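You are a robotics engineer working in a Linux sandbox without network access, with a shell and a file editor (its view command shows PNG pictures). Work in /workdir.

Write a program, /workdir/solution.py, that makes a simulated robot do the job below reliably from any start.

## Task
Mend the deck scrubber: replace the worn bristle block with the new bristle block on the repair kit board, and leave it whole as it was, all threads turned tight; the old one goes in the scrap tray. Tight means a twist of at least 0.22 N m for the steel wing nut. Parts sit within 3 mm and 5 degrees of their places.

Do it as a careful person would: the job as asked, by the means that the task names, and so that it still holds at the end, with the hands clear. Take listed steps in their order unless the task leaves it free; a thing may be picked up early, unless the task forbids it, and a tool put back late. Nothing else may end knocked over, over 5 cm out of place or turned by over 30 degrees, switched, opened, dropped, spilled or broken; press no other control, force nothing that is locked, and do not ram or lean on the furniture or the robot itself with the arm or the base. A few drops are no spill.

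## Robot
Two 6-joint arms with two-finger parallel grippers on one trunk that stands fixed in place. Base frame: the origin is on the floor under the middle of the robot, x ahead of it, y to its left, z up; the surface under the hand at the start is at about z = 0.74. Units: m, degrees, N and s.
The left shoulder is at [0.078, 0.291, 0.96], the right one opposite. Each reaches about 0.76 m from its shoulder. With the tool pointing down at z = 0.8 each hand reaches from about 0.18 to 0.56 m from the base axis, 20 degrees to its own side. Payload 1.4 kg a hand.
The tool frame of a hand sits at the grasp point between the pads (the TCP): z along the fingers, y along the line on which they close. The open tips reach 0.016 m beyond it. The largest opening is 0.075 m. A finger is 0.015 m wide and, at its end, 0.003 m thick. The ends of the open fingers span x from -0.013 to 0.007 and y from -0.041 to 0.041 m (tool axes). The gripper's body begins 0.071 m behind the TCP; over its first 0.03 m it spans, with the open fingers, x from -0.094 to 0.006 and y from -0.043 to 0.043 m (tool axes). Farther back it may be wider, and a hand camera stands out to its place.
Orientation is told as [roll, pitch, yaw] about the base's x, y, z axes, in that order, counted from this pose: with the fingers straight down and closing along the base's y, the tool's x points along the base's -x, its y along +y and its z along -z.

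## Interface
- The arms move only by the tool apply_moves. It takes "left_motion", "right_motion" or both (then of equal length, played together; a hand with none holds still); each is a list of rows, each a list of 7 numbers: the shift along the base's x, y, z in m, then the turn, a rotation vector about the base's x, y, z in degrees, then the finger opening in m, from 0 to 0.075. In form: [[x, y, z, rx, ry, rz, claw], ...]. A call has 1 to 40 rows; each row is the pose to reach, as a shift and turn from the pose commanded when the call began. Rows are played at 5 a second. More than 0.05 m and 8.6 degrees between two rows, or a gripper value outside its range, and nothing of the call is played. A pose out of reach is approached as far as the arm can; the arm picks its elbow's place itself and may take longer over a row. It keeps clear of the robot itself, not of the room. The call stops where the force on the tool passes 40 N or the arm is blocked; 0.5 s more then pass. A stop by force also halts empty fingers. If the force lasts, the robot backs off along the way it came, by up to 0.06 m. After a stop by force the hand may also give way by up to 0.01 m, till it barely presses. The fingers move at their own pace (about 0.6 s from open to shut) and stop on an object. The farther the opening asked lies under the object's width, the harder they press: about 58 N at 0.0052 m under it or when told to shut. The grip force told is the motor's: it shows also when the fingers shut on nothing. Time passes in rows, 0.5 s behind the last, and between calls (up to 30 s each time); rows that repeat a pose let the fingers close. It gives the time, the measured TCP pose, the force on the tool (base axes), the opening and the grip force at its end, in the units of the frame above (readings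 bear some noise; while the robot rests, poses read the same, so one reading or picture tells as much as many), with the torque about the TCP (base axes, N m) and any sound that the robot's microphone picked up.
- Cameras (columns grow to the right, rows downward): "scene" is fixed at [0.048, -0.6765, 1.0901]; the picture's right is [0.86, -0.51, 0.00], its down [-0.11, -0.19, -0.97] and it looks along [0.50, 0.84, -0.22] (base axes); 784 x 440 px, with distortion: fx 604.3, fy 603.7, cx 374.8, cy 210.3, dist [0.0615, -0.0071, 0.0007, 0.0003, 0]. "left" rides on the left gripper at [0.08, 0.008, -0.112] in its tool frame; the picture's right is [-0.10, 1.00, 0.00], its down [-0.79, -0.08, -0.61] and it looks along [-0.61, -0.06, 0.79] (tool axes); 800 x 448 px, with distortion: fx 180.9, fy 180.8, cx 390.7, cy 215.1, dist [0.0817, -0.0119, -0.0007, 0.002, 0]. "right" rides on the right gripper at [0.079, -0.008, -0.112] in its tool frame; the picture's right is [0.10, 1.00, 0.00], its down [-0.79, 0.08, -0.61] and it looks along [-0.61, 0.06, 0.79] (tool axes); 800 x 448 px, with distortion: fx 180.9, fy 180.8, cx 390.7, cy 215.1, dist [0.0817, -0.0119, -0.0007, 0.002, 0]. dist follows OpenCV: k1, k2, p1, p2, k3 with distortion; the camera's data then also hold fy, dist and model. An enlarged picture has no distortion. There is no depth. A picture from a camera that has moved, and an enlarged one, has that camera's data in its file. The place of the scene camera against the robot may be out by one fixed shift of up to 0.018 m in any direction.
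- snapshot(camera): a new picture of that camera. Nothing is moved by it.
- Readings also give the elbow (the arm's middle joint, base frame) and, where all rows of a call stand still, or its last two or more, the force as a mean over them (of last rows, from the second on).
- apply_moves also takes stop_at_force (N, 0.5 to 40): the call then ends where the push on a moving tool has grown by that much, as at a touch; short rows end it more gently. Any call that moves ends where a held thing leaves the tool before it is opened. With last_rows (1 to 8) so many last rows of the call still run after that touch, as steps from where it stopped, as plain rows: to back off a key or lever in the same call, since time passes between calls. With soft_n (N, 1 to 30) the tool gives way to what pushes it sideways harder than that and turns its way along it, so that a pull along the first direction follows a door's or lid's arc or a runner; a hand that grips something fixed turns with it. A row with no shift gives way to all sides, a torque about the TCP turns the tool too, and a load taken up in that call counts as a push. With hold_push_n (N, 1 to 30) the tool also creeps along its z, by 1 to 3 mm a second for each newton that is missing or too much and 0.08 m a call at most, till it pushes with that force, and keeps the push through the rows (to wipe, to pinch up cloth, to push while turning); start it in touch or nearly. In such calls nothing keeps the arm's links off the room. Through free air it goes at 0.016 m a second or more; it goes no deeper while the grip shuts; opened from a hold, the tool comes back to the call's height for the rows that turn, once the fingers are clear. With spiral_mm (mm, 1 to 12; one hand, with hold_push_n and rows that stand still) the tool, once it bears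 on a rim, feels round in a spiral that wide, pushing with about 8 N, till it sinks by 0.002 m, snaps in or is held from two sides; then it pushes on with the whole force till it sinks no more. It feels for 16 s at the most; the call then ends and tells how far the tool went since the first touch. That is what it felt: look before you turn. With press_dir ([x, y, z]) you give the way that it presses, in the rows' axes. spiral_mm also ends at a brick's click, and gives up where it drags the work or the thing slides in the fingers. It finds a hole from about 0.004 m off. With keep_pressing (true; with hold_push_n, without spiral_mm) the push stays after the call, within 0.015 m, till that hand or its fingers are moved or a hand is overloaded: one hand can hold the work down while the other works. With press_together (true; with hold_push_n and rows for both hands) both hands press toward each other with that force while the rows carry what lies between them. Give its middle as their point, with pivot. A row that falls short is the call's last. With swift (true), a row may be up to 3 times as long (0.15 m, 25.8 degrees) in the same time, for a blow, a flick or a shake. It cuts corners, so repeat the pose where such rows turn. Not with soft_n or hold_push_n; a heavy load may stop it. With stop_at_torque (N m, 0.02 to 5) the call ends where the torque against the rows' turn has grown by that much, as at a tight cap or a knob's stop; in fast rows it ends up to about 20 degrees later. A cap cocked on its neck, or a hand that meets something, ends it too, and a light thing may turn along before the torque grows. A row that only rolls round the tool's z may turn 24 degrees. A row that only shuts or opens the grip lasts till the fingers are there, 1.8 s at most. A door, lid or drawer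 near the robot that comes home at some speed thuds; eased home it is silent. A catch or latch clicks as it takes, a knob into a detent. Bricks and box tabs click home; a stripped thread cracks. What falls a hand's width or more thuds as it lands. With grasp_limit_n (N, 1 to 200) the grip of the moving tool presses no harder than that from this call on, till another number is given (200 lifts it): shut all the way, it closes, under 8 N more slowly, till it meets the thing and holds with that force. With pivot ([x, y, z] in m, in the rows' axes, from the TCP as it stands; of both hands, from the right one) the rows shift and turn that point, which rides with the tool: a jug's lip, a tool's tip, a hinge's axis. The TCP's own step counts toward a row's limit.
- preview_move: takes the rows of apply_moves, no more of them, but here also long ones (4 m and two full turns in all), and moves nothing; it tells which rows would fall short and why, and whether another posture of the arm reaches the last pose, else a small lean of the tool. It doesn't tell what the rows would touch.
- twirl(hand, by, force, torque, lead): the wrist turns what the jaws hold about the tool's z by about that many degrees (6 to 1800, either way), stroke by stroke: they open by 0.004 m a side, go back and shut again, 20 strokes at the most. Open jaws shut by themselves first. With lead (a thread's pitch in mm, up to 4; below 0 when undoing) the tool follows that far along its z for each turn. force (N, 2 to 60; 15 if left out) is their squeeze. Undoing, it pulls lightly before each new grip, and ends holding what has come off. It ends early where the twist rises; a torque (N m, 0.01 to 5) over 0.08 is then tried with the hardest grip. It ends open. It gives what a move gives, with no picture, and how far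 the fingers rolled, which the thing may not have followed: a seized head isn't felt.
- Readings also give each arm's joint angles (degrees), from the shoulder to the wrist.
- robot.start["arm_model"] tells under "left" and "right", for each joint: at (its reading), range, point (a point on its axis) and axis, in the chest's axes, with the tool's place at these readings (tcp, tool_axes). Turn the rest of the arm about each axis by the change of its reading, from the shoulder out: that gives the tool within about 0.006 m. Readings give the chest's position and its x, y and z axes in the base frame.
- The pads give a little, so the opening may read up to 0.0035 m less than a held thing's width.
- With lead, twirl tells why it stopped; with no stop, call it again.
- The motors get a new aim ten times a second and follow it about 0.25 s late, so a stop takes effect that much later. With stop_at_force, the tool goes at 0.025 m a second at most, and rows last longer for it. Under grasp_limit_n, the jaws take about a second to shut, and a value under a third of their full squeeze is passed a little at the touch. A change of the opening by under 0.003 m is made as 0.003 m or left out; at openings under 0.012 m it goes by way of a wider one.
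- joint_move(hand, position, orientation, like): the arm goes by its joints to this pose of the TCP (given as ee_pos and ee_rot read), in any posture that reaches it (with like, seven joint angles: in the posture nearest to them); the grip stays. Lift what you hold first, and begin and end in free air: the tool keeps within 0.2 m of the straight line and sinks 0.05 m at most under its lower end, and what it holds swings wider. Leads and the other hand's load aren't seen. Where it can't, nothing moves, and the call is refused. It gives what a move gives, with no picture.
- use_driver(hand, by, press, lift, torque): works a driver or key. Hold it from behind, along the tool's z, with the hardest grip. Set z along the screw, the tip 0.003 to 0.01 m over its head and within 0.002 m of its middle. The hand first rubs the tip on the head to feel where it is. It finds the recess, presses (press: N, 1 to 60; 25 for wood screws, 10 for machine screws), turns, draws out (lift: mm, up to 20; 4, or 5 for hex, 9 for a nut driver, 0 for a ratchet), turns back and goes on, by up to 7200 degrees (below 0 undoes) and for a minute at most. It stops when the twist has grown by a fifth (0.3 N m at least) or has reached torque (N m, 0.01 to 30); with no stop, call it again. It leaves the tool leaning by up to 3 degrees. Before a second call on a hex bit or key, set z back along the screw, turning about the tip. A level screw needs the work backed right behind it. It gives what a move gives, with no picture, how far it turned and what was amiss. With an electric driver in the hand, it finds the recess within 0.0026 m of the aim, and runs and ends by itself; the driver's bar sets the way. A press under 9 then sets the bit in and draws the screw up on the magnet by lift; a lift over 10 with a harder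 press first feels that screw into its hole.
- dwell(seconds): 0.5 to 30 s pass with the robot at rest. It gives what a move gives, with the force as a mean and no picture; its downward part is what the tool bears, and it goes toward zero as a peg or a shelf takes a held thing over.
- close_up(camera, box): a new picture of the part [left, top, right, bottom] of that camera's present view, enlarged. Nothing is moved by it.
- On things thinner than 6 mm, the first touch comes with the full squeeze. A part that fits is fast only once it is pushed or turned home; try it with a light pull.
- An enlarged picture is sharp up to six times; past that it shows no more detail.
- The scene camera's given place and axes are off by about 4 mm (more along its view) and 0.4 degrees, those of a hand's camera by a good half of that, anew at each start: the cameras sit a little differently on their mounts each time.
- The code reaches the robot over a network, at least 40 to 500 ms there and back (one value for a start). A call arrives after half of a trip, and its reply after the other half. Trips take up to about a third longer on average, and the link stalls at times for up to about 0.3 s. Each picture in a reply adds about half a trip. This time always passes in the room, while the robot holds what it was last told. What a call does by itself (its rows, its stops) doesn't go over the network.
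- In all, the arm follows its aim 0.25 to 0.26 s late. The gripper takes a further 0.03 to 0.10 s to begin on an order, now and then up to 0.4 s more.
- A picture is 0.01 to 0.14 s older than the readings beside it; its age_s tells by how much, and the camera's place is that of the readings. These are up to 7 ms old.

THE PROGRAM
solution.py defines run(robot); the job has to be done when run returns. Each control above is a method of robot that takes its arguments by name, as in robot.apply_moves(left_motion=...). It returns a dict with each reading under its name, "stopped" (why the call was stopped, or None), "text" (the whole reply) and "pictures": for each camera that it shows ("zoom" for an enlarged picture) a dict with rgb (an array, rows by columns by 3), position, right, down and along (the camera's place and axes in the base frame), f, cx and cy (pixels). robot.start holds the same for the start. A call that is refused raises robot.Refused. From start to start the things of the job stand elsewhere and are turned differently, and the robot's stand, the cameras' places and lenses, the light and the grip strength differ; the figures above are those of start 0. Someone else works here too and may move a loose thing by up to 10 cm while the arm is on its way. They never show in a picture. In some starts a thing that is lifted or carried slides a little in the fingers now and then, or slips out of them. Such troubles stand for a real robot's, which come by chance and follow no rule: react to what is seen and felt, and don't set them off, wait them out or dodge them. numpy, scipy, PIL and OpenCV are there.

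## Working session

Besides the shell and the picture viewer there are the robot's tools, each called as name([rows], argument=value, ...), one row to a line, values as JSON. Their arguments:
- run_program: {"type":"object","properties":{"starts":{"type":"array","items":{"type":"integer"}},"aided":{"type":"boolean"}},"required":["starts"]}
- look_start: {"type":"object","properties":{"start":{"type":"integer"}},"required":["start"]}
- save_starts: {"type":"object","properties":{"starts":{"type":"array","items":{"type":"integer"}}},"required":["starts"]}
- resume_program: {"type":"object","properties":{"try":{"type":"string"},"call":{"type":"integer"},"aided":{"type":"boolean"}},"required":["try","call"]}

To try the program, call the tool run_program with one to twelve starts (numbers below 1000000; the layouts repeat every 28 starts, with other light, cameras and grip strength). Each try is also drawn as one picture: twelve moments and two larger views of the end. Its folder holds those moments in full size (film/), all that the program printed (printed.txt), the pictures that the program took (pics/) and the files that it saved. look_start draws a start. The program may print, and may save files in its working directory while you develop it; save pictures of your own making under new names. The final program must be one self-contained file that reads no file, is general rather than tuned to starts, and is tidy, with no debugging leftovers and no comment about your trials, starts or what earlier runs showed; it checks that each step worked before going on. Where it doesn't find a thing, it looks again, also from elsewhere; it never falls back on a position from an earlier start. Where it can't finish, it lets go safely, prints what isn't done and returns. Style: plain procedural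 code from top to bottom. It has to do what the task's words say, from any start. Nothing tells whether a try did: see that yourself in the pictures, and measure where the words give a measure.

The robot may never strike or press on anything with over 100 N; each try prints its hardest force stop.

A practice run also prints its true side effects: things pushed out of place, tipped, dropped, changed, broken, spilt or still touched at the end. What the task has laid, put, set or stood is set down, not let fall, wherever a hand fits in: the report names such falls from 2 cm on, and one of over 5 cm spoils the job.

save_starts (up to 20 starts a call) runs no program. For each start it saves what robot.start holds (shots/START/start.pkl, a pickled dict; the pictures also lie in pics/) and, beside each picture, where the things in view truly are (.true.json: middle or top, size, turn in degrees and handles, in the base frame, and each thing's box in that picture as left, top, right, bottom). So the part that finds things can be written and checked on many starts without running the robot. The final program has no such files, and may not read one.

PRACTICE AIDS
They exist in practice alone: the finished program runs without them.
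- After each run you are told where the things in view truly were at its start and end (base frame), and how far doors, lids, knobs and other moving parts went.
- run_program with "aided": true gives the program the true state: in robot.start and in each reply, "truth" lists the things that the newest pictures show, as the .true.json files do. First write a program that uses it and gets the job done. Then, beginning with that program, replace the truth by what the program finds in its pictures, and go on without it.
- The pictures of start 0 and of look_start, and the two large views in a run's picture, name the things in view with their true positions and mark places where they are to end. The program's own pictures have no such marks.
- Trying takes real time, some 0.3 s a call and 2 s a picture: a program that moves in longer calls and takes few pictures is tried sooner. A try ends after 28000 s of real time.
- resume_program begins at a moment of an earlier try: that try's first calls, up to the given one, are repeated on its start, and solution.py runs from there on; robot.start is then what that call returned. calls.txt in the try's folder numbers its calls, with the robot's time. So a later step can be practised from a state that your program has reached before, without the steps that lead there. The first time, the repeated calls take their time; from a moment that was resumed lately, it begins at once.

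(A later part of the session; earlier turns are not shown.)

```bash
cd /workdir; ls -R runs/004_start0; cat runs/004_start0/calls.txt; cut -c1-600 runs/004_start0/printed.txt | sed -n 12,80p
```

```text
runs/004_start0:
calls.txt
film
film.png
pics
printed.txt
solution.py

runs/004_start0/film:
00_0s.png
01_0s.png
02_0s.png
03_0s.png
04_0s.png
05_0s.png
06_5s.png
07_5s.png
08_5s.png
09_5s.png
10_5s.png
11_5s.png

runs/004_start0/pics:
000_left.json
000_left.png
000_right.json
000_right.png
000_scene.json
000_scene.png
001_zoom.json
001_zoom.png
002_zoom.json
002_zoom.png
003_zoom.json
003_zoom.png
004_zoom.json
004_zoom.png
006_zoom.json
006_zoom.png
007_zoom.json
007_zoom.png
1 0.2 s close_up
2 0.6 s close_up
3 1.0 s close_up
4 1.4 s close_up
5 3.9 s apply_moves
6 4.2 s close_up
7 4.5 s close_up
2.78 times; it has an f, cx and cy of its own
{'position': array([ 0.048 , -0.6765,  1.0901]), 'right': array([ 0.8594, -0.5113,  0.    ]), 'down': array([-0.1139, -0.1915, -0.9749]), 'along': array([ 0.4984,  0.8378, -0.2228]), 'f': 1680.4, 'cx': 377.6, 'cy': 11.9, 'age_s': 0.098, 'rgb': (443, 784, 3)}
7.40 times; it has an f, cx and cy of its own
{'position': array([ 0.048 , -0.6765,  1.0901]), 'right': array([ 0.8594, -0.5113,  0.    ]), 'down': array([-0.1139, -0.1915, -0.9749]), 'along': array([ 0.4984,  0.8378, -0.2228]), 'f': 4471.8, 'cx': 412.5, 'cy': -323.3, 'age_s': 0.087, 'rgb': (443, 784, 3)}
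5.56 times; it has an f, cx and cy of its own
{'position': array([ 0.048 , -0.6765,  1.0901]), 'right': array([ 0.8594, -0.5113,  0.    ]), 'down': array([-0.1139, -0.1915, -0.9749]), 'along': array([ 0.4984,  0.8378, -0.2228]), 'f': 3360.8, 'cx': 174.6, 'cy': -326.0, 'age_s': 0.097, 'rgb': (443, 784, 3)}
4.45 times; it has an f, cx and cy of its own
{'position': array([ 0.048 , -0.6765,  1.0901]), 'right': array([ 0.8594, -0.5113,  0.    ]), 'down': array([-0.1139, -0.1915, -0.9749]), 'along': array([ 0.4984,  0.8378, -0.2228]), 'f': 2689.8, 'cx': -318.4, 'cy': -395.2, 'age_s': 0.107, 'rgb': (443, 784, 3)}
time: 3.9
left_ee_pos: [0.4483, 0.05, 0.8779]
left_ee_rot: [-0.5, -0.1, -0.4]
left_ft_force: [-8.2, 6.2, -0.5]
left_moment: [-0.05, -0.02, -0.02]
left_gripper_width: 0.0749
left_finger_force: 0.0
left_joint angles: [29.9, 59.3, 0.0, 39.1, 81.3, 89.6, 29.5]
left_elbow: [0.274, 0.1772, 1.0949]
right_ee_pos: [0.3096, -0.3249, 0.9674]
right_ee_rot: [0.0, 0.0, 0.0]
right_ft_force: [-4.1, 0.5, -1.5]
right_moment: [-0.06, -0.05, -0.06]
right_gripper_width: 0.0749
right_finger_force: 0.1
right_joint angles: [-4.8, 5.0, 0.0, 102.3, 72.8, 90.0, -4.9]
right_elbow: [0.1029, -0.3038, 1.2231]
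left joints allow a turn about the tool's z of: [150.0, -90.0]
right joints allow a turn about the tool's z of: [130.0, -120.0]
chest position: [0.0001, -0.0001, 0.96]
chest axes: [[1.0, 0.0, 0.0], [0.0, 1.0, 0.0], [0.0, 0.0, 1.0]]
dict_keys(['stopped', 'text', 'time', 'left_ee_pos', 'left_ee_rot', 'left_ft_force', 'left_moment', 'left_gripper_width', 'left_finger_force', 'left_joint angles', 'left_elbow', 'right_ee_pos', 'right_ee_rot', 'right_ft_force', 'right_moment', 'right_gripper_width', 'right_finger_force', 'right_joint angles', 'right_elbow', "left joints allow a turn about the tool's z of", "right joints allow a turn about the tool's z of", 'chest position', 'chest axes', 'truth', 'pictures'])
dict_keys([])
2.29 times; it has an f, cx and cy of its own
{'position': array([0.3687, 0.0591, 0.9904]), 'right': array([ 0.1059,  0.9943, -0.0088]), 'down': array([ 0.7852, -0.0782,  0.6143]), 'along': array([ 0.6101, -0.0721, -0.789 ]), 'f': 415.0, 'cx': 382.4, 'cy': 256.1, 'age_s': 0.036, 'rgb': (448, 800, 3)}
{'position': array([0.3687, 0.0591, 0.9904]), 'right': array([ 0.1059,  0.9943, -0.0088]), 'down': array([ 0.7851, -0.0782,  0.6144]), 'along': array([ 0.6101, -0.0721, -0.789 ]), 'f': 815.6, 'cx': 381.7, 'cy': 246.4, 'age_s': 0.049, 'rgb': (448, 800, 3)}
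[{'name': 'bristle block', 'centre': [0.51, 0.134, 0.787], 'size': [0.043, 0.08, 0.053], 'yaw': -90.0, 'tilt': 0, 'foot_top_z': [0.761, 0.814]}, {'name': 'bristle block', 'centre': [0.51, 0.078, 0.787], 'size': [0.043, 0.08, 0.053], 'yaw': -90.0, 'tilt': 0, 'foot_top_z': [0.761, 0.814]}, {'name': 'bristle block', 'centre': [0.542, -0.215, 0.775], 'size': [0.043, 0.08, 0.053], 'yaw': 134.0, 'tilt': 0, 'foot_top_z': [0.749, 0.802]}, {'name': 'bristle block', 'centre': [0.51, -0.034, 0.787], 'size': [0.043, 0.08, 0.053], 'yaw': -90.0, 'tilt': 0, 'foot_top_z': [0.761, 0.814]}, {'name': 'clamp bar'
```

View /workdir/runs/004_start0/pics/001_zoom.png

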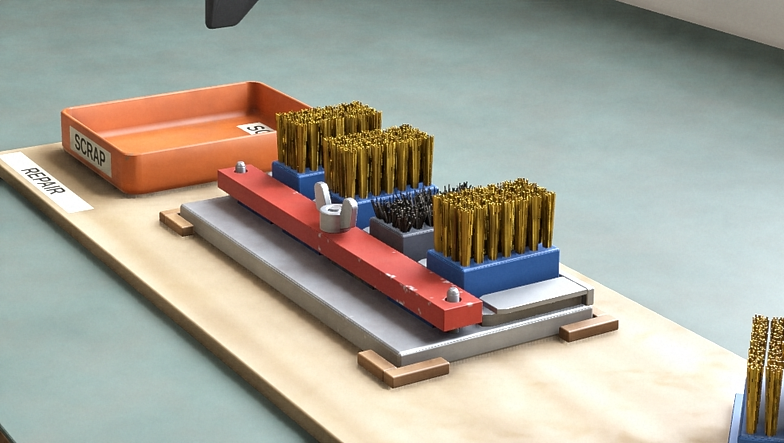

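View /workdir/runs/004_start0/pics/002_zoom.png

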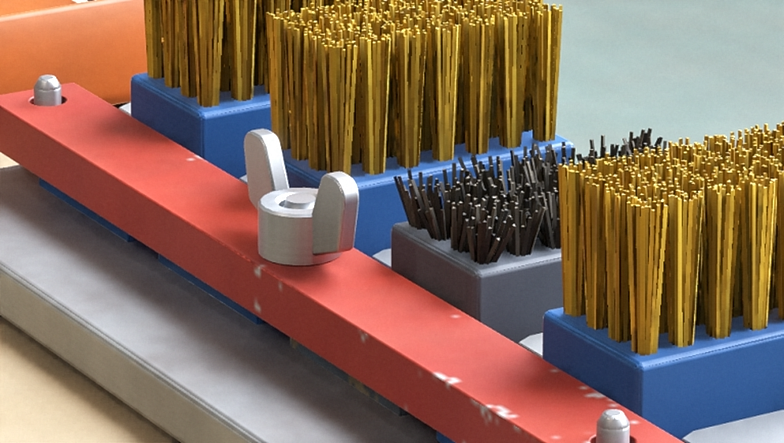

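View /workdir/runs/004_start0/pics/003_zoom.png

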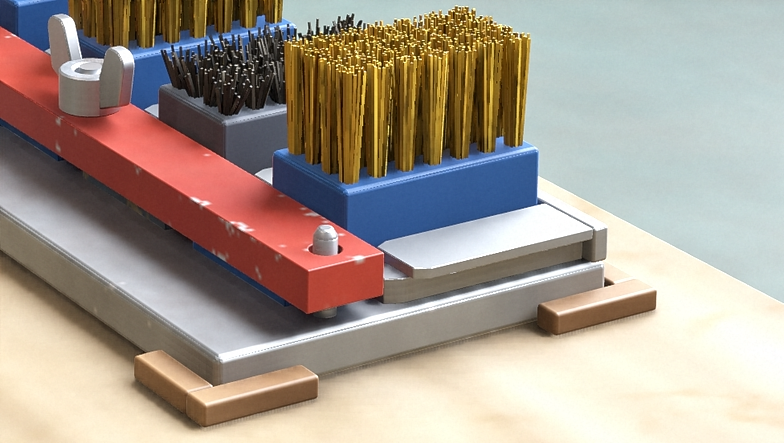

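View /workdir/runs/004_start0/pics/004_zoom.png

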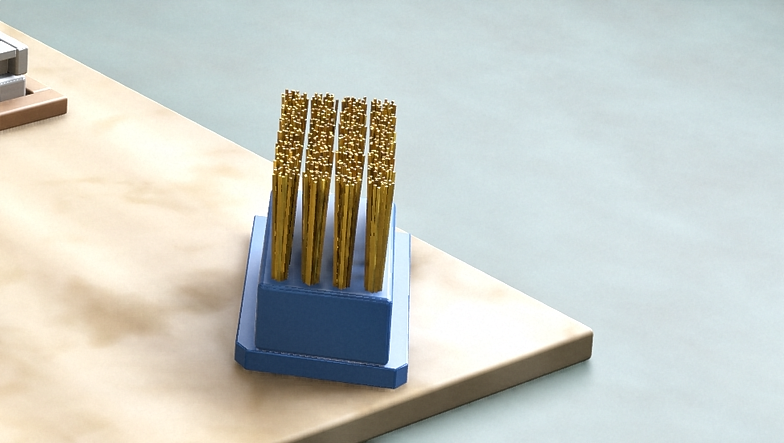

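View /workdir/runs/004_start0/pics/006_zoom.png

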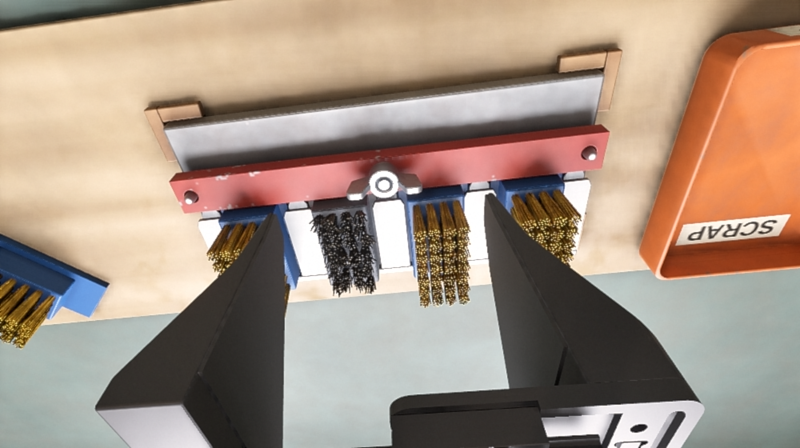

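View /workdir/runs/004_start0/pics/007_zoom.png

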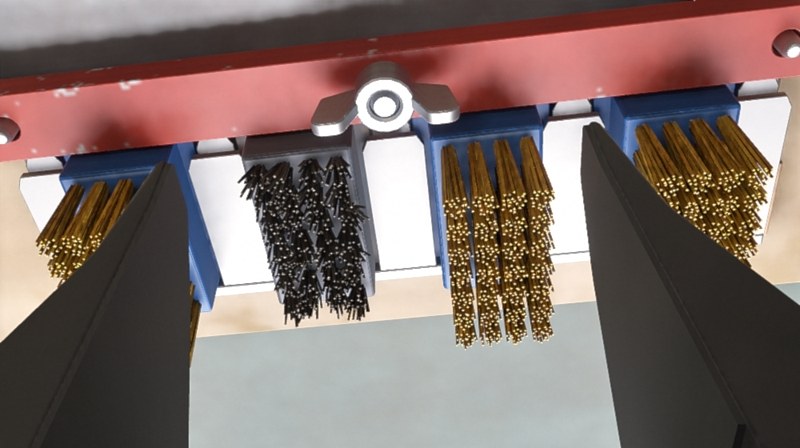

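View /workdir/runs/004_start0/film.png

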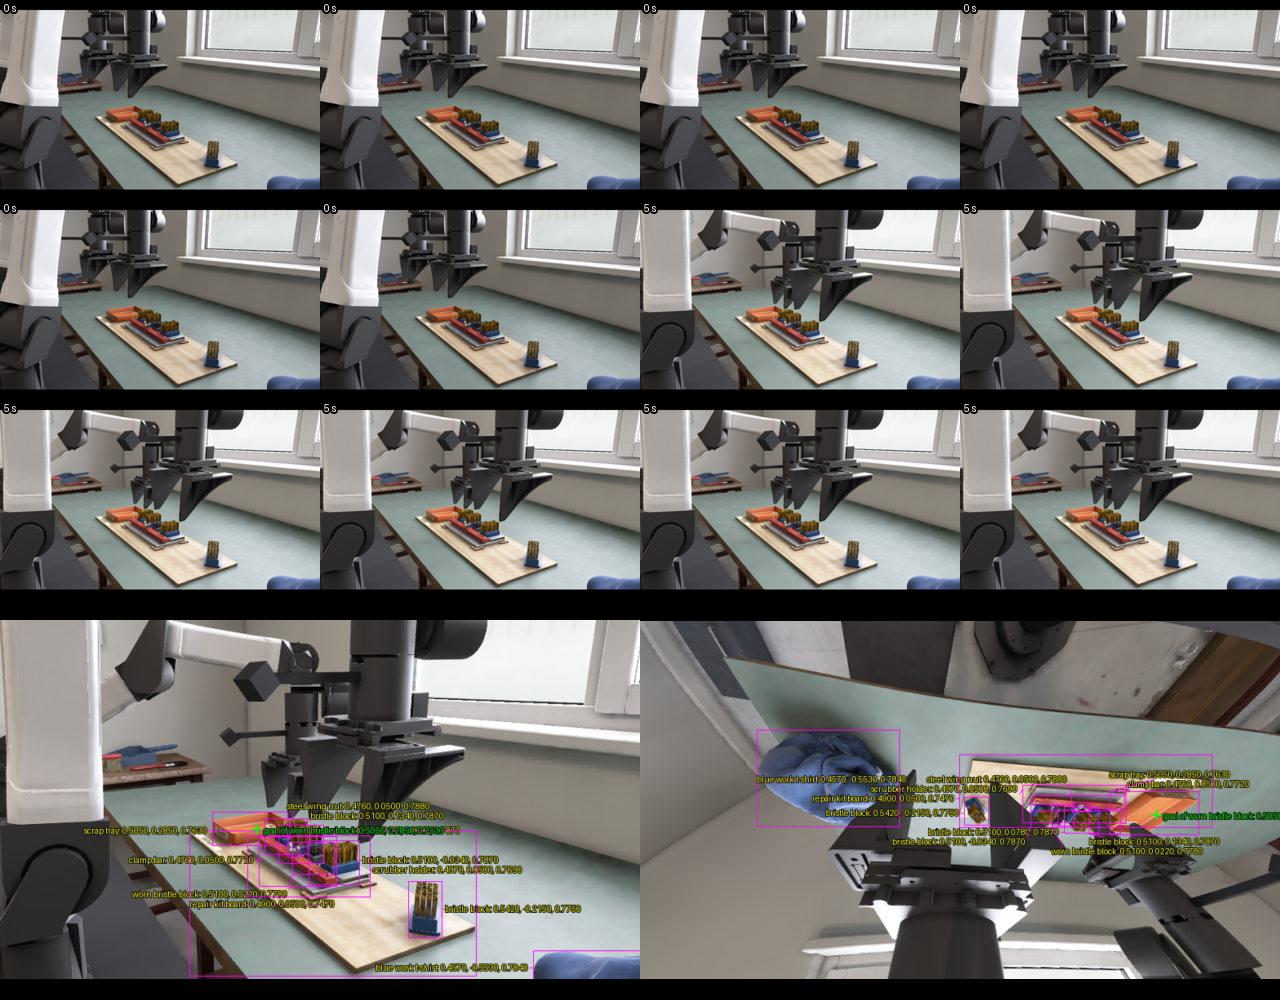

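```bash
mkdir -p /workdir/dev; cd /workdir/dev; cat > kin.py <<'E'
import numpy as np
from scipy.spatial.transform import Rotation as Rot

DOWN = np.diag([-1.0, 1.0, -1.0])
def rv(v): return Rot.from_rotvec(v).as_matrix()
def rlog(R): return Rot.from_matrix(R).as_rotvec()
def rx(a): return rv([np.radians(a),0,0])
def ry(a): return rv([0,np.radians(a),0])
def rz(a): return rv([0,0,np.radians(a)])
def pose(R=None, p=(0,0,0)):
    T = np.eye(4)
    if R is not None: T[:3,:3] = R
    T[:3,3] = p
    return T
def inv(T): return pose(T[:3,:3].T, -T[:3,:3].T@T[:3,3])
def app(T, P): return np.asarray(P)@T[:3,:3].T + T[:3,3]
def ortho(R):
    u,_,vt = np.linalg.svd(R); return u@vt
JI = [0,1,3,4,5,6]
def arm(start, h):
    m = start['arm_model'][h]
    c = np.array(start['chest position'])
    ax = np.array(m['axis'])[JI]; ax /= np.linalg.norm(ax,axis=1)[:,None]
    return dict(at=np.array(m['at'])[JI], rng=np.array(m['range'])[JI], pt=np.array(m['point'])[JI]+c, ax=ax,
                T=pose(ortho(np.array(m['tool_axes']).T), np.array(m['tcp'])+c))
def fk(a, q, jac=False):
    T = np.eye(4); W=[]; P=[]
    for i in range(6):
        W.append(T[:3,:3]@a['ax'][i]); P.append(app(T,a['pt'][i]))
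        R = rv(a['ax'][i]*np.radians(q[i]-a['at'][i]))
        T = T@pose(R, a['pt'][i]-R@a['pt'][i])
    T = T@a['T']
    if not jac: return T
    W=np.array(W);P=np.array(P)
    return T, np.vstack([np.cross(W, T[:3,3]-P).T, W.T]), P
def ik(a, G, q0=None, n=60):
    q = np.array(a['at'] if q0 is None else q0, float)
    for _ in range(n):
        T,J,_ = fk(a,q,True)
        e = np.r_[G[:3,3]-T[:3,3], 0.2*rlog(G[:3,:3]@T[:3,:3].T)]
        if np.linalg.norm(e)<1e-5: break
        J=J.copy(); J[3:]*=0.2
        d = np.degrees(np.linalg.solve(J.T@J+1e-5*np.eye(6), J.T@e))
        d *= min(1, 15/np.abs(d).max())
        q = np.clip(q+d, a['rng'][:,0], a['rng'][:,1])
    return q, np.linalg.norm(e)
def tool(p, yaw=0, lean=0):
    return pose(rz(yaw)@ry(-lean)@DOWN, p)
E
cat > t1.py <<'E'
from kin import *
import pickle
s=pickle.load(open('../shots/0/start.pkl','rb'))
np.set_printoptions(precision=3,suppress=True,linewidth=150)
L=arm(s,'left');R=arm(s,'right')
print(fk(L,[29.9,59.3,39.1,81.3,89.6,29.5]))
print(fk(L,[0,0,0,0,90,0],True))
for nut in [(0.476,0.05),(0.443,0.018)]:
  for nm,a in [('L',L),('R',R)]:
    for z in [0.795,0.83,0.86]:
      print(nut,nm,z)
      out=[]
      for yaw in range(-180,181,30):
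        best=None
        q,e=ik(a,tool((*nut,z),yaw),[20,50,50,80,90,np.clip((yaw+30 if nm=='L' else -yaw+30),-100,100)])
        out.append(f'{yaw}:'+('ok' if e<1e-4 else 'x%.0f'%(e*1000))+f'({q[2]:.0f},{q[3]:.0f},{q[5]:.0f})')
      print('   ',' '.join(out))
E
python3 t1.py
```

```text
[[-1.     0.007  0.001  0.448]
 [ 0.007  1.    -0.009  0.05 ]
 [-0.001 -0.009 -1.     0.878]
 [ 0.     0.     0.     1.   ]]
(array([[ 1.   ,  0.   ,  0.   ,  0.064],
       [-0.   ,  1.   , -0.   ,  0.3  ],
       [-0.   ,  0.   ,  1.   ,  1.709],
       [ 0.   ,  0.   ,  0.   ,  1.   ]]), array([[ 0.   ,  0.749,  0.485,  0.24 , -0.   ,  0.   ],
       [-0.004,  0.   ,  0.   ,  0.   ,  0.166, -0.044],
       [ 0.   ,  0.016,  0.016, -0.044,  0.   , -0.   ],
       [ 0.   , -0.   , -0.   , -0.   , -1.   , -0.   ],
       [ 0.   ,  1.   ,  1.   ,  1.   , -0.   ,  0.   ],
       [-1.   ,  0.   , -0.   ,  0.   ,  0.   , -1.   ]]), array([[ 0.06 ,  0.3  ,  0.919],
       [ 0.08 ,  0.3  ,  0.96 ],
       [ 0.08 ,  0.3  ,  1.224],
       [ 0.02 ,  0.3  ,  1.469],
       [-0.02 ,  0.3  ,  1.543],
       [ 0.02 ,  0.3  ,  1.578]]))
(0.476, 0.05) L 0.795
    -180:x99(80,52,-118) -150:ok(72,56,-114) -120:ok(61,61,-84) -90:ok(47,68,-55) -60:ok(32,75,-27) -30:ok(23,80,1) 0:ok(33,75,29) 30:ok(48,68,57) 60:ok(61,61,86) 90:ok(72,56,116) 120:x106(81,52,118) 150:x218(89,48,118) 180:x330(96,45,118)
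(0.476, 0.05) L 0.83
    -180:x99(77,58,-118) -150:ok(68,62,-114) -120:ok(57,68,-84) -90:ok(41,75,-55) -60:ok(18,87,-27) -30:x10(25,82,1) 0:ok(21,85,29) 30:ok(42,74,57) 60:ok(57,67,86) 90:ok(69,62,116) 120:x106(78,58,118) 150:x218(86,55,118) 180:x330(93,52,118)
(0.476, 0.05) L 0.86
    -180:x99(74,64,-118) -150:ok(64,68,-114) -120:ok(52,74,-84) -90:ok(33,82,-55) -60:x31(23,83,-27) -30:x37(20,84,1) 0:x41(20,86,29) 30:ok(35,82,57) 60:ok(52,73,86) 90:ok(65,68,116) 120:x106(74,64,118) 150:x218(82,60,118) 180:x330(90,57,118)
(0.476, 0.05) R 0.795
    -180:x364(77,54,118) -150:x253(67,58,118) -120:x141(56,64,118) -90:x30(41,71,118) -60:x7(6,88,95) -30:x27(26,77,66) 0:x45(22,79,37) 30:x53(22,79,9) 60:x50(25,77,-19) 90:x36(3,88,-47) 120:x23(11,85,-75) 150:ok(18,82,-105) 180:x66(47,68,-118)
(0.476, 0.05) R 0.83
    -180:x364(74,60,118) -150:x253(64,64,118) -120:x141(52,70,118) -90:x30(34,78,118) -60:x10(27,80,96) -30:x24(20,81,66) 0:x40(20,81,37) 30:x49(20,81,9) 60:x48(20,81,-18) 90:x41(28,79,-47) 120:x19(6,88,-75) 150:x8(26,81,-105) 180:x66(41,75,-118)
(0.476, 0.05) R 0.86
    -180:x364(70,66,118) -150:x253(59,70,118) -120:x141(46,76,118) -90:x30(19,88,118) -60:x30(20,82,96) -30:x30(20,81,66) 0:x41(20,81,37) 30:x49(20,81,9) 60:x47(20,81,-19) 90:x38(23,81,-47) 120:x27(2,88,-76) 150:x16(9,88,-105) 180:x66(33,83,-118)
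(0.443, 0.018) L 0.795
    -180:x78(83,51,-118) -150:ok(74,55,-109) -120:ok(64,60,-78) -90:ok(51,66,-50) -60:ok(41,71,-22) -30:ok(38,72,6) 0:ok(45,69,33) 30:ok(57,63,62) 60:ok(68,58,91) 90:x14(78,53,118) 120:x126(86,50,118) 150:x238(93,46,118) 180:x350(100,43,118)
(0.443, 0.018) L 0.83
    -180:x78(80,57,-118) -150:ok(71,61,-109) -120:ok(60,66,-78) -90:ok(47,72,-50) -60:ok(34,78,-22) -30:ok(30,80,6) 0:ok(39,76,33) 30:ok(52,70,62) 60:ok(65,64,91) 90:x14(75,59,118) 120:x126(83,56,118) 150:x238(91,53,118) 180:x350(97,50,118)
(0.443, 0.018) L 0.86
    -180:x78(76,63,-118) -150:ok(67,67,-109) -120:ok(55,72,-78) -90:ok(40,79,-50) -60:x4(20,88,-22) -30:x9(6,88,6) 0:ok(30,84,33) 30:ok(47,76,62) 60:ok(61,70,91) 90:x14(71,65,118) 120:x126(80,61,118) 150:x238(87,58,118) 180:x350(94,56,118)
(0.443, 0.018) R 0.795
    -180:x363(94,46,118) -150:x251(86,49,118) -120:x139(78,53,118) -90:x27(69,57,118) -60:ok(58,63,95) -30:ok(42,70,65) 0:x2(16,83,37) 30:x11(8,87,9) 60:x10(12,85,-19) 90:ok(27,78,-47) 120:ok(48,67,-75) 150:ok(62,61,-105) 180:x66(73,56,-118)
(0.443, 0.018) R 0.83
    -180:x363(91,52,118) -150:x251(83,56,118) -120:x139(75,59,118) -90:x27(66,63,118) -60:ok(54,69,95) -30:ok(36,78,65) 0:x8(2,88,37) 30:x15(2,88,9) 60:x12(6,88,-19) 90:x2(8,88,-47) 120:ok(43,74,-75) 150:ok(59,67,-105) 180:x66(69,62,-118)
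(0.443, 0.018) R 0.86
    -180:x363(88,58,118) -150:x251(80,61,118) -120:x139(71,65,118) -90:x27(62,69,118) -60:ok(48,75,95) -30:ok(24,87,65) 0:x21(25,81,37) 30:x19(26,81,9) 60:x26(2,88,-19) 90:x17(8,88,-47) 120:ok(35,81,-75) 150:ok(54,73,-105) 180:x66(65,67,-118)
```

```bash
cd /workdir/dev; cat > xlib.py <<'E'
import pickle, cv2
np.set_printoptions(precision=4, suppress=True, linewidth=170)
def read_pose(r, h):
    return pose(Rot.from_euler('xyz', r[h+'_ee_rot'], degrees=True).as_matrix()@DOWN, r[h+'_ee_pos'])
class X:
    def __init__(s, robot):
        s.robot=robot; s.r=robot.start; s.log=[]
        s.cmd={h:read_pose(s.r,h) for h in ('left','right')}
        s.claw={h:(0.075 if s.r[h+'_finger_force']<3 else 0) for h in ('left','right')}
        s.truth=s.r.get('truth')
    def keep(s,r,tag=''):
        s.r=r
        if r.get('truth'): s.truth=r['truth']
        return r
    def show(s,h,tag=''):
        r=s.r
        print(tag,'t',r['time'],'pos',r[h+'_ee_pos'],'rot',r[h+'_ee_rot'],'F',r[h+'_ft_force'],'M',r[h+'_moment'],'w',r[h+'_gripper_width'],r[h+'_finger_force'],'q',r[h+'_joint angles'],'stop',r['stopped'])
    def rows(s,h,G,claw,step,ang):
        C=s.cmd[h]; d=G[:3,3]-C[:3,3]; w=np.degrees(rlog(G[:3,:3]@C[:3,:3].T))
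        n=int(max(1,np.ceil(np.linalg.norm(d)/step),np.ceil(np.linalg.norm(w)/ang)))
        return [[*(d*i/n),*(w*i/n),claw] for i in range(1,n+1)]
    def go(s,h,G,claw=None,step=0.03,ang=8,hold=0,**kw):
        if claw is not None: s.claw[h]=claw
        rows=s.rows(h,G,s.claw[h],step,ang); rows+= [rows[-1]]*hold
        r=s.keep(s.robot.apply_moves(**{h+'_motion':[[float(v) for v in x] for x in rows]},**kw))
        s.cmd[h]=G.copy() if not r['stopped'] else read_pose(r,h)
        return r
    def grip(s,h,claw,n=4,**kw):
        s.claw[h]=claw
        return s.keep(s.robot.apply_moves(**{h+'_motion':[[0,0,0,0,0,0,claw]]*n},**kw))
    def pic(s,cam,box=None,tag=''):
        r=s.robot.close_up(camera=cam,box=[int(b) for b in box]) if box is not None else s.robot.snapshot(camera=cam)
        if r.get('truth'): s.truth=r['truth']
        p=list(r['pictures'].values())[0]
        s.log.append(dict(tag=tag,cam=cam,box=box,pic=p,read={k:v for k,v in s.r.items() if k not in('pictures',)},truth=r.get('truth')))
        cv2.imwrite(f'v{len(s.log)-1:02d}_{cam}_{tag}.png',p['rgb'][...,::-1])
        return p
    def scene_at(s,P,w,tag=''):
        p=s.robot.start['pictures']['scene'] if 'scene' in s.robot.start['pictures'] else s.scenecam()
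        d=np.asarray(P)-p['position']; z=d@p['along']
        u,v=p['cx']+p['f']*(d@p['right'])/z, p['cy']+p['f']*(d@p['down'])/z
        k=p['f']*w/z/2
        return s.pic('scene',[max(0,u-k),max(0,v-k*0.56),min(784,u+k),min(440,v+k*0.56)],tag)
    def scenecam(s):
        if not hasattr(s,'sc'): s.sc=s.robot.snapshot(camera='scene')['pictures']['scene']
        return s.sc
    def save(s): pickle.dump(s.log,open('log.pkl','wb'))
E
cat > mk.sh <<'E'
#!/bin/bash
cd /workdir/dev; cat "$@" > /workdir/solution.py
E
chmod +x mk.sh
cat > e2.py <<'E'
def run(robot):
    x=X(robot)
    x.go('right',tool((0.3,-0.35,0.95),-20))
    x.go('left',tool((0.35,0.1,0.90),-21))
    x.show('left')
    x.scene_at((0.38,0.1,0.95),0.3,'fingerside')
    x.go('left',tool((0.35,0.1,0.90),69))
    x.scene_at((0.35,0.1,0.95),0.3,'fingerfront')
    x.grip('left',0.017)
    x.scene_at((0.35,0.1,0.95),0.3,'fingerfront17')
    x.pic('left',[250,100,550,300],'w17')
    x.grip('left',0.0)
    x.pic('left',[250,100,550,300],'w0')
    x.grip('left',0.075)
    for i,(p,yaw,lean) in enumerate([((0.44,0.05,0.86),0,0),((0.47,0.05,0.85),0,15),((0.53,0.05,0.86),0,25),((0.49,0.05,0.86),-90,0),((0.49,0.15,0.86),-90,0),((0.47,0.05,0.86),80,0),((0.46,0.14,0.86),0,10),((0.42,0.0,0.82),0,25),((0.40,0.10,0.80),0,30)]):
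        x.go('left',tool(p,yaw,lean),hold=2)
        x.show('left')
        x.pic('left',None,f'p{i}')
        x.pic('left',[220,60,560,250],f'p{i}z')
        x.pic('left',[320,130,470,214],f'p{i}zz')
    for i,(p,yaw,lean) in enumerate([((0.49,-0.215,0.85),0,10),((0.53,-0.215,0.86),44,10),((0.53,-0.215,0.86),-46,10),((0.47,-0.215,0.80),0,30)]):
        x.go('right',tool(p,yaw,lean),hold=2)
        x.show('right')
        x.pic('right',None,f'q{i}')
        x.pic('right',[290,130,490,242],f'q{i}z')
    x.save()
E
./mk.sh kin.py xlib.py e2.py
```

```text
(no output)
```

run_program(starts=[0], aided=true)

```text
start 0: the program ran to its end; ended at 66 s after 59 calls; force stops 0; side effects: none; picture: runs/005_start0/film.png
truly, at the start (base frame, m): bristle block middle [0.51, 0.134, 0.787], turned -90.0 degrees; bristle block middle [0.51, 0.078, 0.787], turned -90.0 degrees; bristle block middle [0.542, -0.215, 0.775], turned 134.0 degrees; bristle block middle [0.51, -0.034, 0.787], turned -90.0 degrees; clamp bar middle [0.476, 0.05, 0.772], turned -90.0 degrees; steel wing nut middle [0.476, 0.05, 0.788], turned -90.0 degrees; worn bristle block middle [0.51, 0.022, 0.778], turned -90.0 degrees; scrap top [0.505, 0.285, 0.753], turned -90.0 degrees; scrubber holder middle [0.497, 0.05, 0.769], turned -90.0 degrees; repair kit board middle [0.49, 0.05, 0.747], turned -90.0 degrees; scrap tray middle [0.505, 0.285, 0.763], turned -90.0 degrees
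truly, at the end (base frame, m): bristle block middle [0.51, 0.134, 0.787], turned -90.0 degrees; bristle block middle [0.51, 0.078, 0.787], turned -90.0 degrees; bristle block middle [0.542, -0.215, 0.775], turned 134.0 degrees; bristle block middle [0.51, -0.034, 0.787], turned -90.0 degrees; clamp bar middle [0.476, 0.05, 0.772], turned -90.0 degrees; steel wing nut middle [0.476, 0.05, 0.788], turned -90.0 degrees; worn bristle block middle [0.51, 0.022, 0.778], turned -90.0 degrees; scrap top [0.505, 0.285, 0.753], turned -90.0 degrees; repair kit board middle [0.49, 0.05, 0.747], turned -90.0 degrees; scrubber holder middle [0.497, 0.05, 0.769], turned -90.0 degrees; scrap tray middle [0.505, 0.285, 0.763], turned -90.0 degrees; blue work t-shirt middle [0.457, -0.553, 0.784], its own corners (two of the hem, then the upper outer ends) [[0.466, -0.647, 0.743], [0.439, -0.543, 0.742], [0.586, -0.634, 0.752], [0.398, -0.622, 0.741]], the middle of its top edge [0.49, -0.443, 0.745], 12% lying open
 t 3.9 pos [0.3484, 0.101, 0.9012] rot [-0.1, 0.3, -20.4] F [-5.1, 4.1, -0.4] M [0.02, 0.01, 0.0] w 0.0749 0.1 q [33.0, 28.8, 0.0, 86.4, 65.1, 89.8, 12.5] stop None
 t 17.7 pos [0.4385, 0.0494, 0.8602] rot [-0.1, 0.0, 0.4] F [1.6, -0.4, 1.1] M [-0.03, 0.02, 0.02] w 0.0749 0.1 q [30.6, 56.0, 0.0, 49.4, 74.6, 89.9, 31.0] stop None
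 t 20.6 pos [0.4671, 0.0495, 0.8501] rot [-0.1, -14.6, 0.0] F [6.3, -2.9, -0.3] M [-0.02, 0.05, 0.05] w 0.0749 0.2 q [31.5, 47.3, 0.0, 66.6, 53.5, 97.5, 30.7] stop None
 t 23.6 pos [0.5261, 0.0484, 0.8613] rot [-0.3, -24.8, 0.4] F [-6.2, 3.1, 0.4] M [-0.05, 0.01, 0.0] w 0.0749 0.1 q [29.9, 50.9, 0.0, 59.0, 48.1, 102.0, 27.9] stop None
 t 28.2 pos [0.4894, 0.0513, 0.8581] rot [1.0, -0.9, -86.1] F [-2.7, 1.8, -0.7] M [-0.02, -0.03, 0.05] w 0.0749 0.0 q [34.0, 71.4, 0.0, 19.7, 87.5, 89.9, -52.0] stop None
 t 31.4 pos [0.489, 0.1531, 0.8564] rot [1.0, -0.6, -86.1] F [2.6, -0.8, -1.5] M [-0.01, 0.03, 0.05] w 0.0749 0.0 q [23.8, 48.6, 0.0, 63.7, 66.6, 90.0, -62.2] stop None
 t 38.2 pos [0.469, 0.0512, 0.8575] rot [1.2, -1.4, 83.2] F [6.2, -2.3, 0.0] M [0.0, 0.04, -0.03] w 0.0749 0.1 q [26.6, 49.0, 0.0, 62.6, 70.0, 90.9, 109.9] stop None
 t 43.0 pos [0.4601, 0.1408, 0.8588] rot [0.6, -10.9, 3.7] F [-3.0, 1.1, -0.2] M [-0.02, -0.01, 0.0] w 0.0749 0.0 q [21.2, 38.8, 0.0, 79.4, 52.2, 95.1, 24.6] stop None
 t 46.6 pos [0.4191, -0.0004, 0.8202] rot [-0.4, -25.5, 3.7] F [-3.3, 3.4, 0.3] M [-0.04, 0.06, -0.01] w 0.0749 0.0 q [42.6, 40.2, 0.0, 87.4, 33.7, 107.9, 43.3] stop None
 t 49.8 pos [0.4004, 0.1021, 0.7971] rot [-0.6, -30.8, 4.4] F [3.0, -2.4, -1.1] M [0.01, 0.01, 0.04] w 0.0749 0.0 q [34.3, 25.9, 0.0, 119.7, 9.2, 108.1, 34.4] stop None
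 t 54.0 pos [0.4884, -0.214, 0.8513] rot [0.3, -9.7, -0.2] F [-0.3, -0.2, 0.0] M [0.01, 0.04, -0.01] w 0.0749 0.1 q [10.8, 41.4, 0.0, 76.6, 52.4, 91.6, 10.9] stop None
 t 57.1 pos [0.5307, -0.216, 0.8606] rot [-0.2, -10.1, 43.7] F [-6.7, -1.4, -0.9] M [-0.05, -0.06, -0.02] w 0.0749 0.0 q [11.1, 51.7, 0.0, 56.3, 63.4, 84.7, -32.2] stop None
 t 61.5 pos [0.5307, -0.2149, 0.8597] rot [0.1, -9.9, -45.7] F [-2.1, -0.8, -0.3] M [0.0, -0.02, 0.0] w 0.0749 0.2 q [8.8, 51.7, 0.0, 56.3, 66.1, 98.0, 54.1] stop None
 t 64.9 pos [0.4693, -0.2161, 0.7985] rot [-0.2, -29.6, -0.4] F [2.9, -0.1, -1.2] M [-0.03, 0.01, -0.04] w 0.0749 0.1 q [13.0, 28.6, 0.0, 115.2, 7.4, 96.8, 11.7] stop None
```

```bash
cd /workdir/runs/005_start0; ls; cat > /workdir/dev/mont.py <<'E'
import sys,cv2,numpy as np
out=sys.argv[1]; cols=int(sys.argv[2]); W=int(sys.argv[3]); fs=sys.argv[4:]
ims=[]
for f in fs:
    im=cv2.imread(f); H=int(W*0.56); s=min(W/im.shape[1],H/im.shape[0])
    im=cv2.resize(im,(int(im.shape[1]*s),int(im.shape[0]*s)),interpolation=cv2.INTER_AREA)
    c=np.zeros((H,W,3),np.uint8); c[:im.shape[0],:im.shape[1]]=im
    cv2.putText(c,'/'.join(f.split('/')[-2:])[-44:],(3,14),0,0.45,(0,0,0),3);cv2.putText(c,'/'.join(f.split('/')[-2:])[-44:],(3,14),0,0.45,(0,255,255),1)
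    ims.append(c)
while len(ims)%cols: ims.append(np.zeros_like(ims[0]))
cv2.imwrite(out,np.vstack([np.hstack(ims[i:i+cols]) for i in range(0,len(ims),cols)]))
E
python3 /workdir/dev/mont.py /workdir/pics/m.png 2 800 v00* v01* v02* v03* v04* v06*
```

```text
calls.txt
film
film.png
log.pkl
pics
printed.txt
solution.py
v00_scene_fingerside.png
v01_scene_fingerfront.png
v02_scene_fingerfront17.png
v03_left_w17.png
v04_left_w0.png
v05_left_p0.png
v06_left_p0z.png
v07_left_p0zz.png
v08_left_p1.png
v09_left_p1z.png
v10_left_p1zz.png
v11_left_p2.png
v12_left_p2z.png
v13_left_p2zz.png
v14_left_p3.png
v15_left_p3z.png
v16_left_p3zz.png
v17_left_p4.png
v18_left_p4z.png
v19_left_p4zz.png
v20_left_p5.png
v21_left_p5z.png
v22_left_p5zz.png
v23_left_p6.png
v24_left_p6z.png
v25_left_p6zz.png
v26_left_p7.png
v27_left_p7z.png
v28_left_p7zz.png
v29_left_p8.png
v30_left_p8z.png
v31_left_p8zz.png
v32_right_q0.png
v33_right_q0z.png
v34_right_q1.png
v35_right_q1z.png
v36_right_q2.png
v37_right_q2z.png
v38_right_q3.png
v39_right_q3z.png
```

View /workdir/pics/m.png

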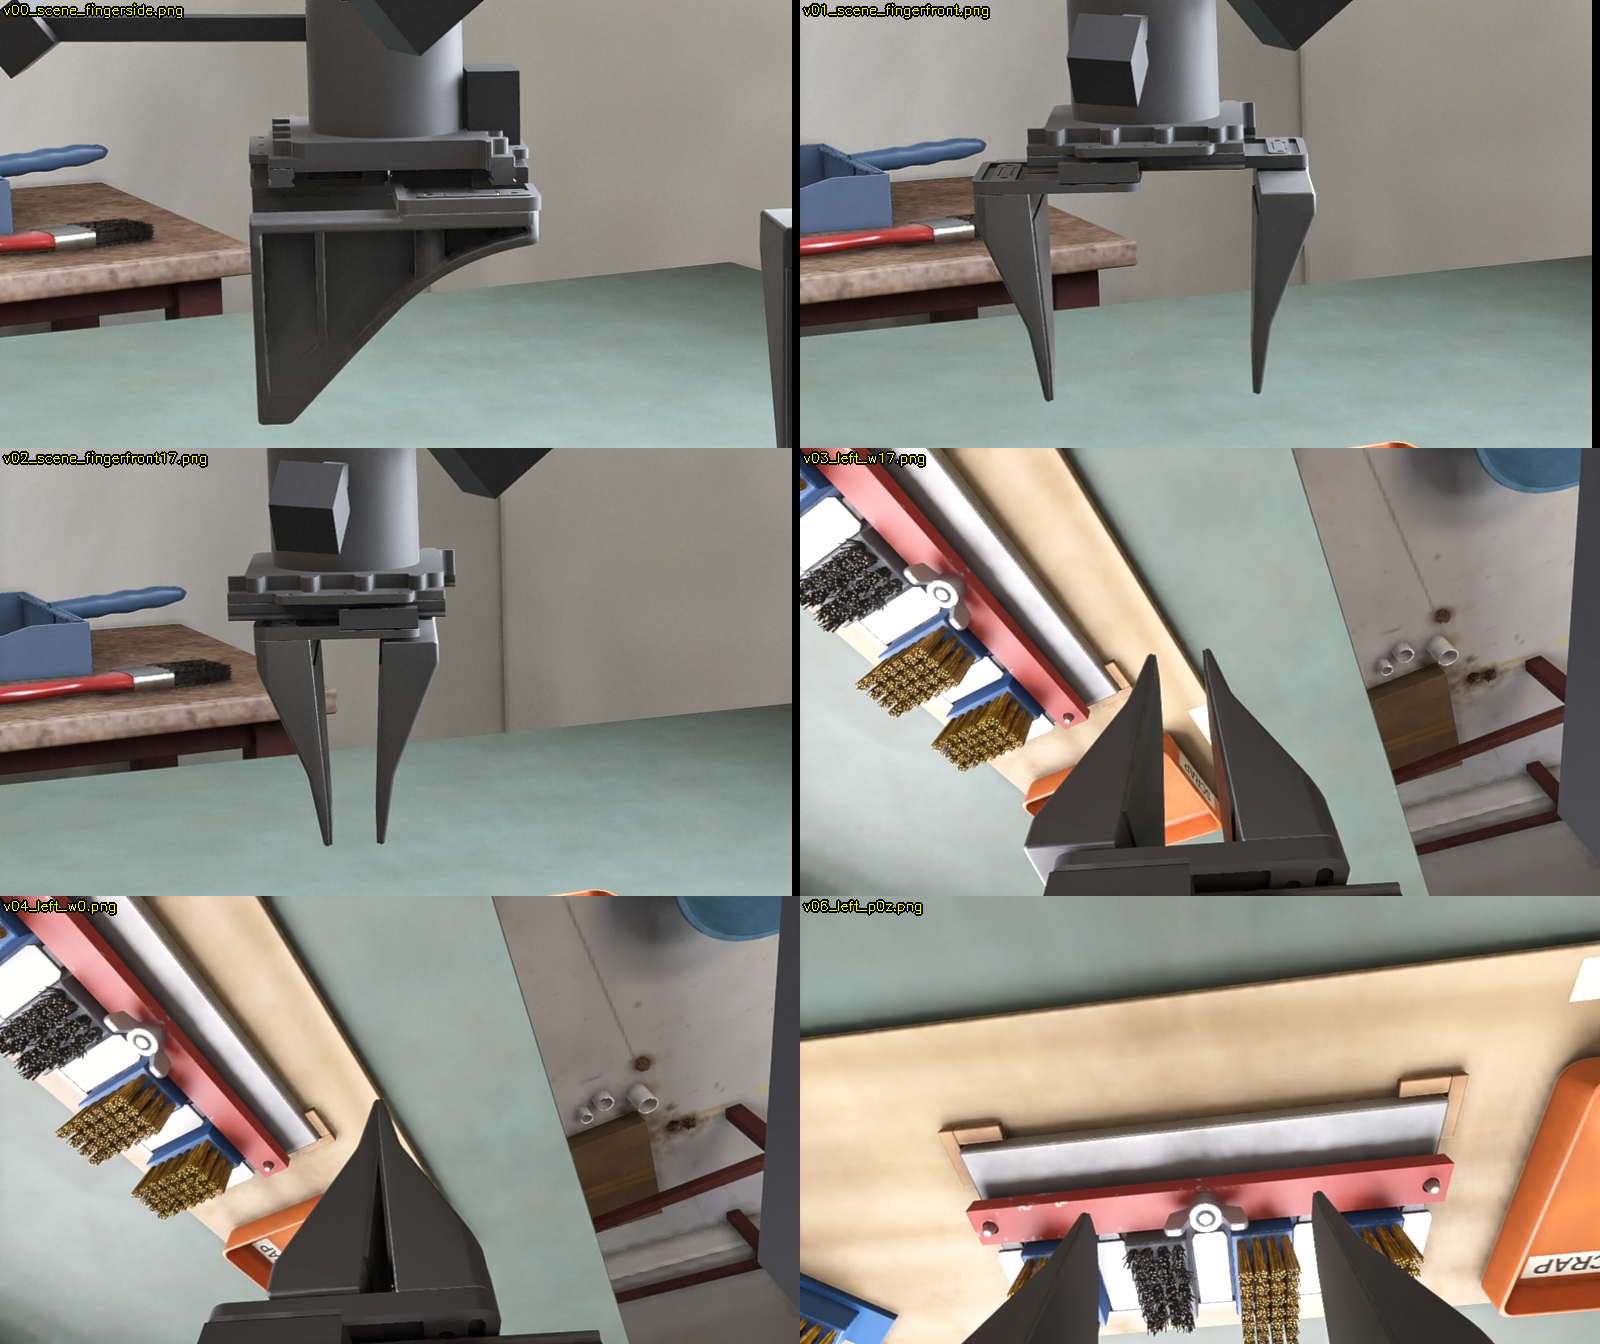

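```bash
cd /workdir/runs/005_start0; python3 /workdir/dev/mont.py /workdir/pics/m.png 2 800 v07* v10* v15* v18* v21* v27*;  python3 /workdir/dev/mont.py /workdir/pics/m2.png 2 800 v33* v35* v37* v39* v30* v31*
```

```text
(no output)
```

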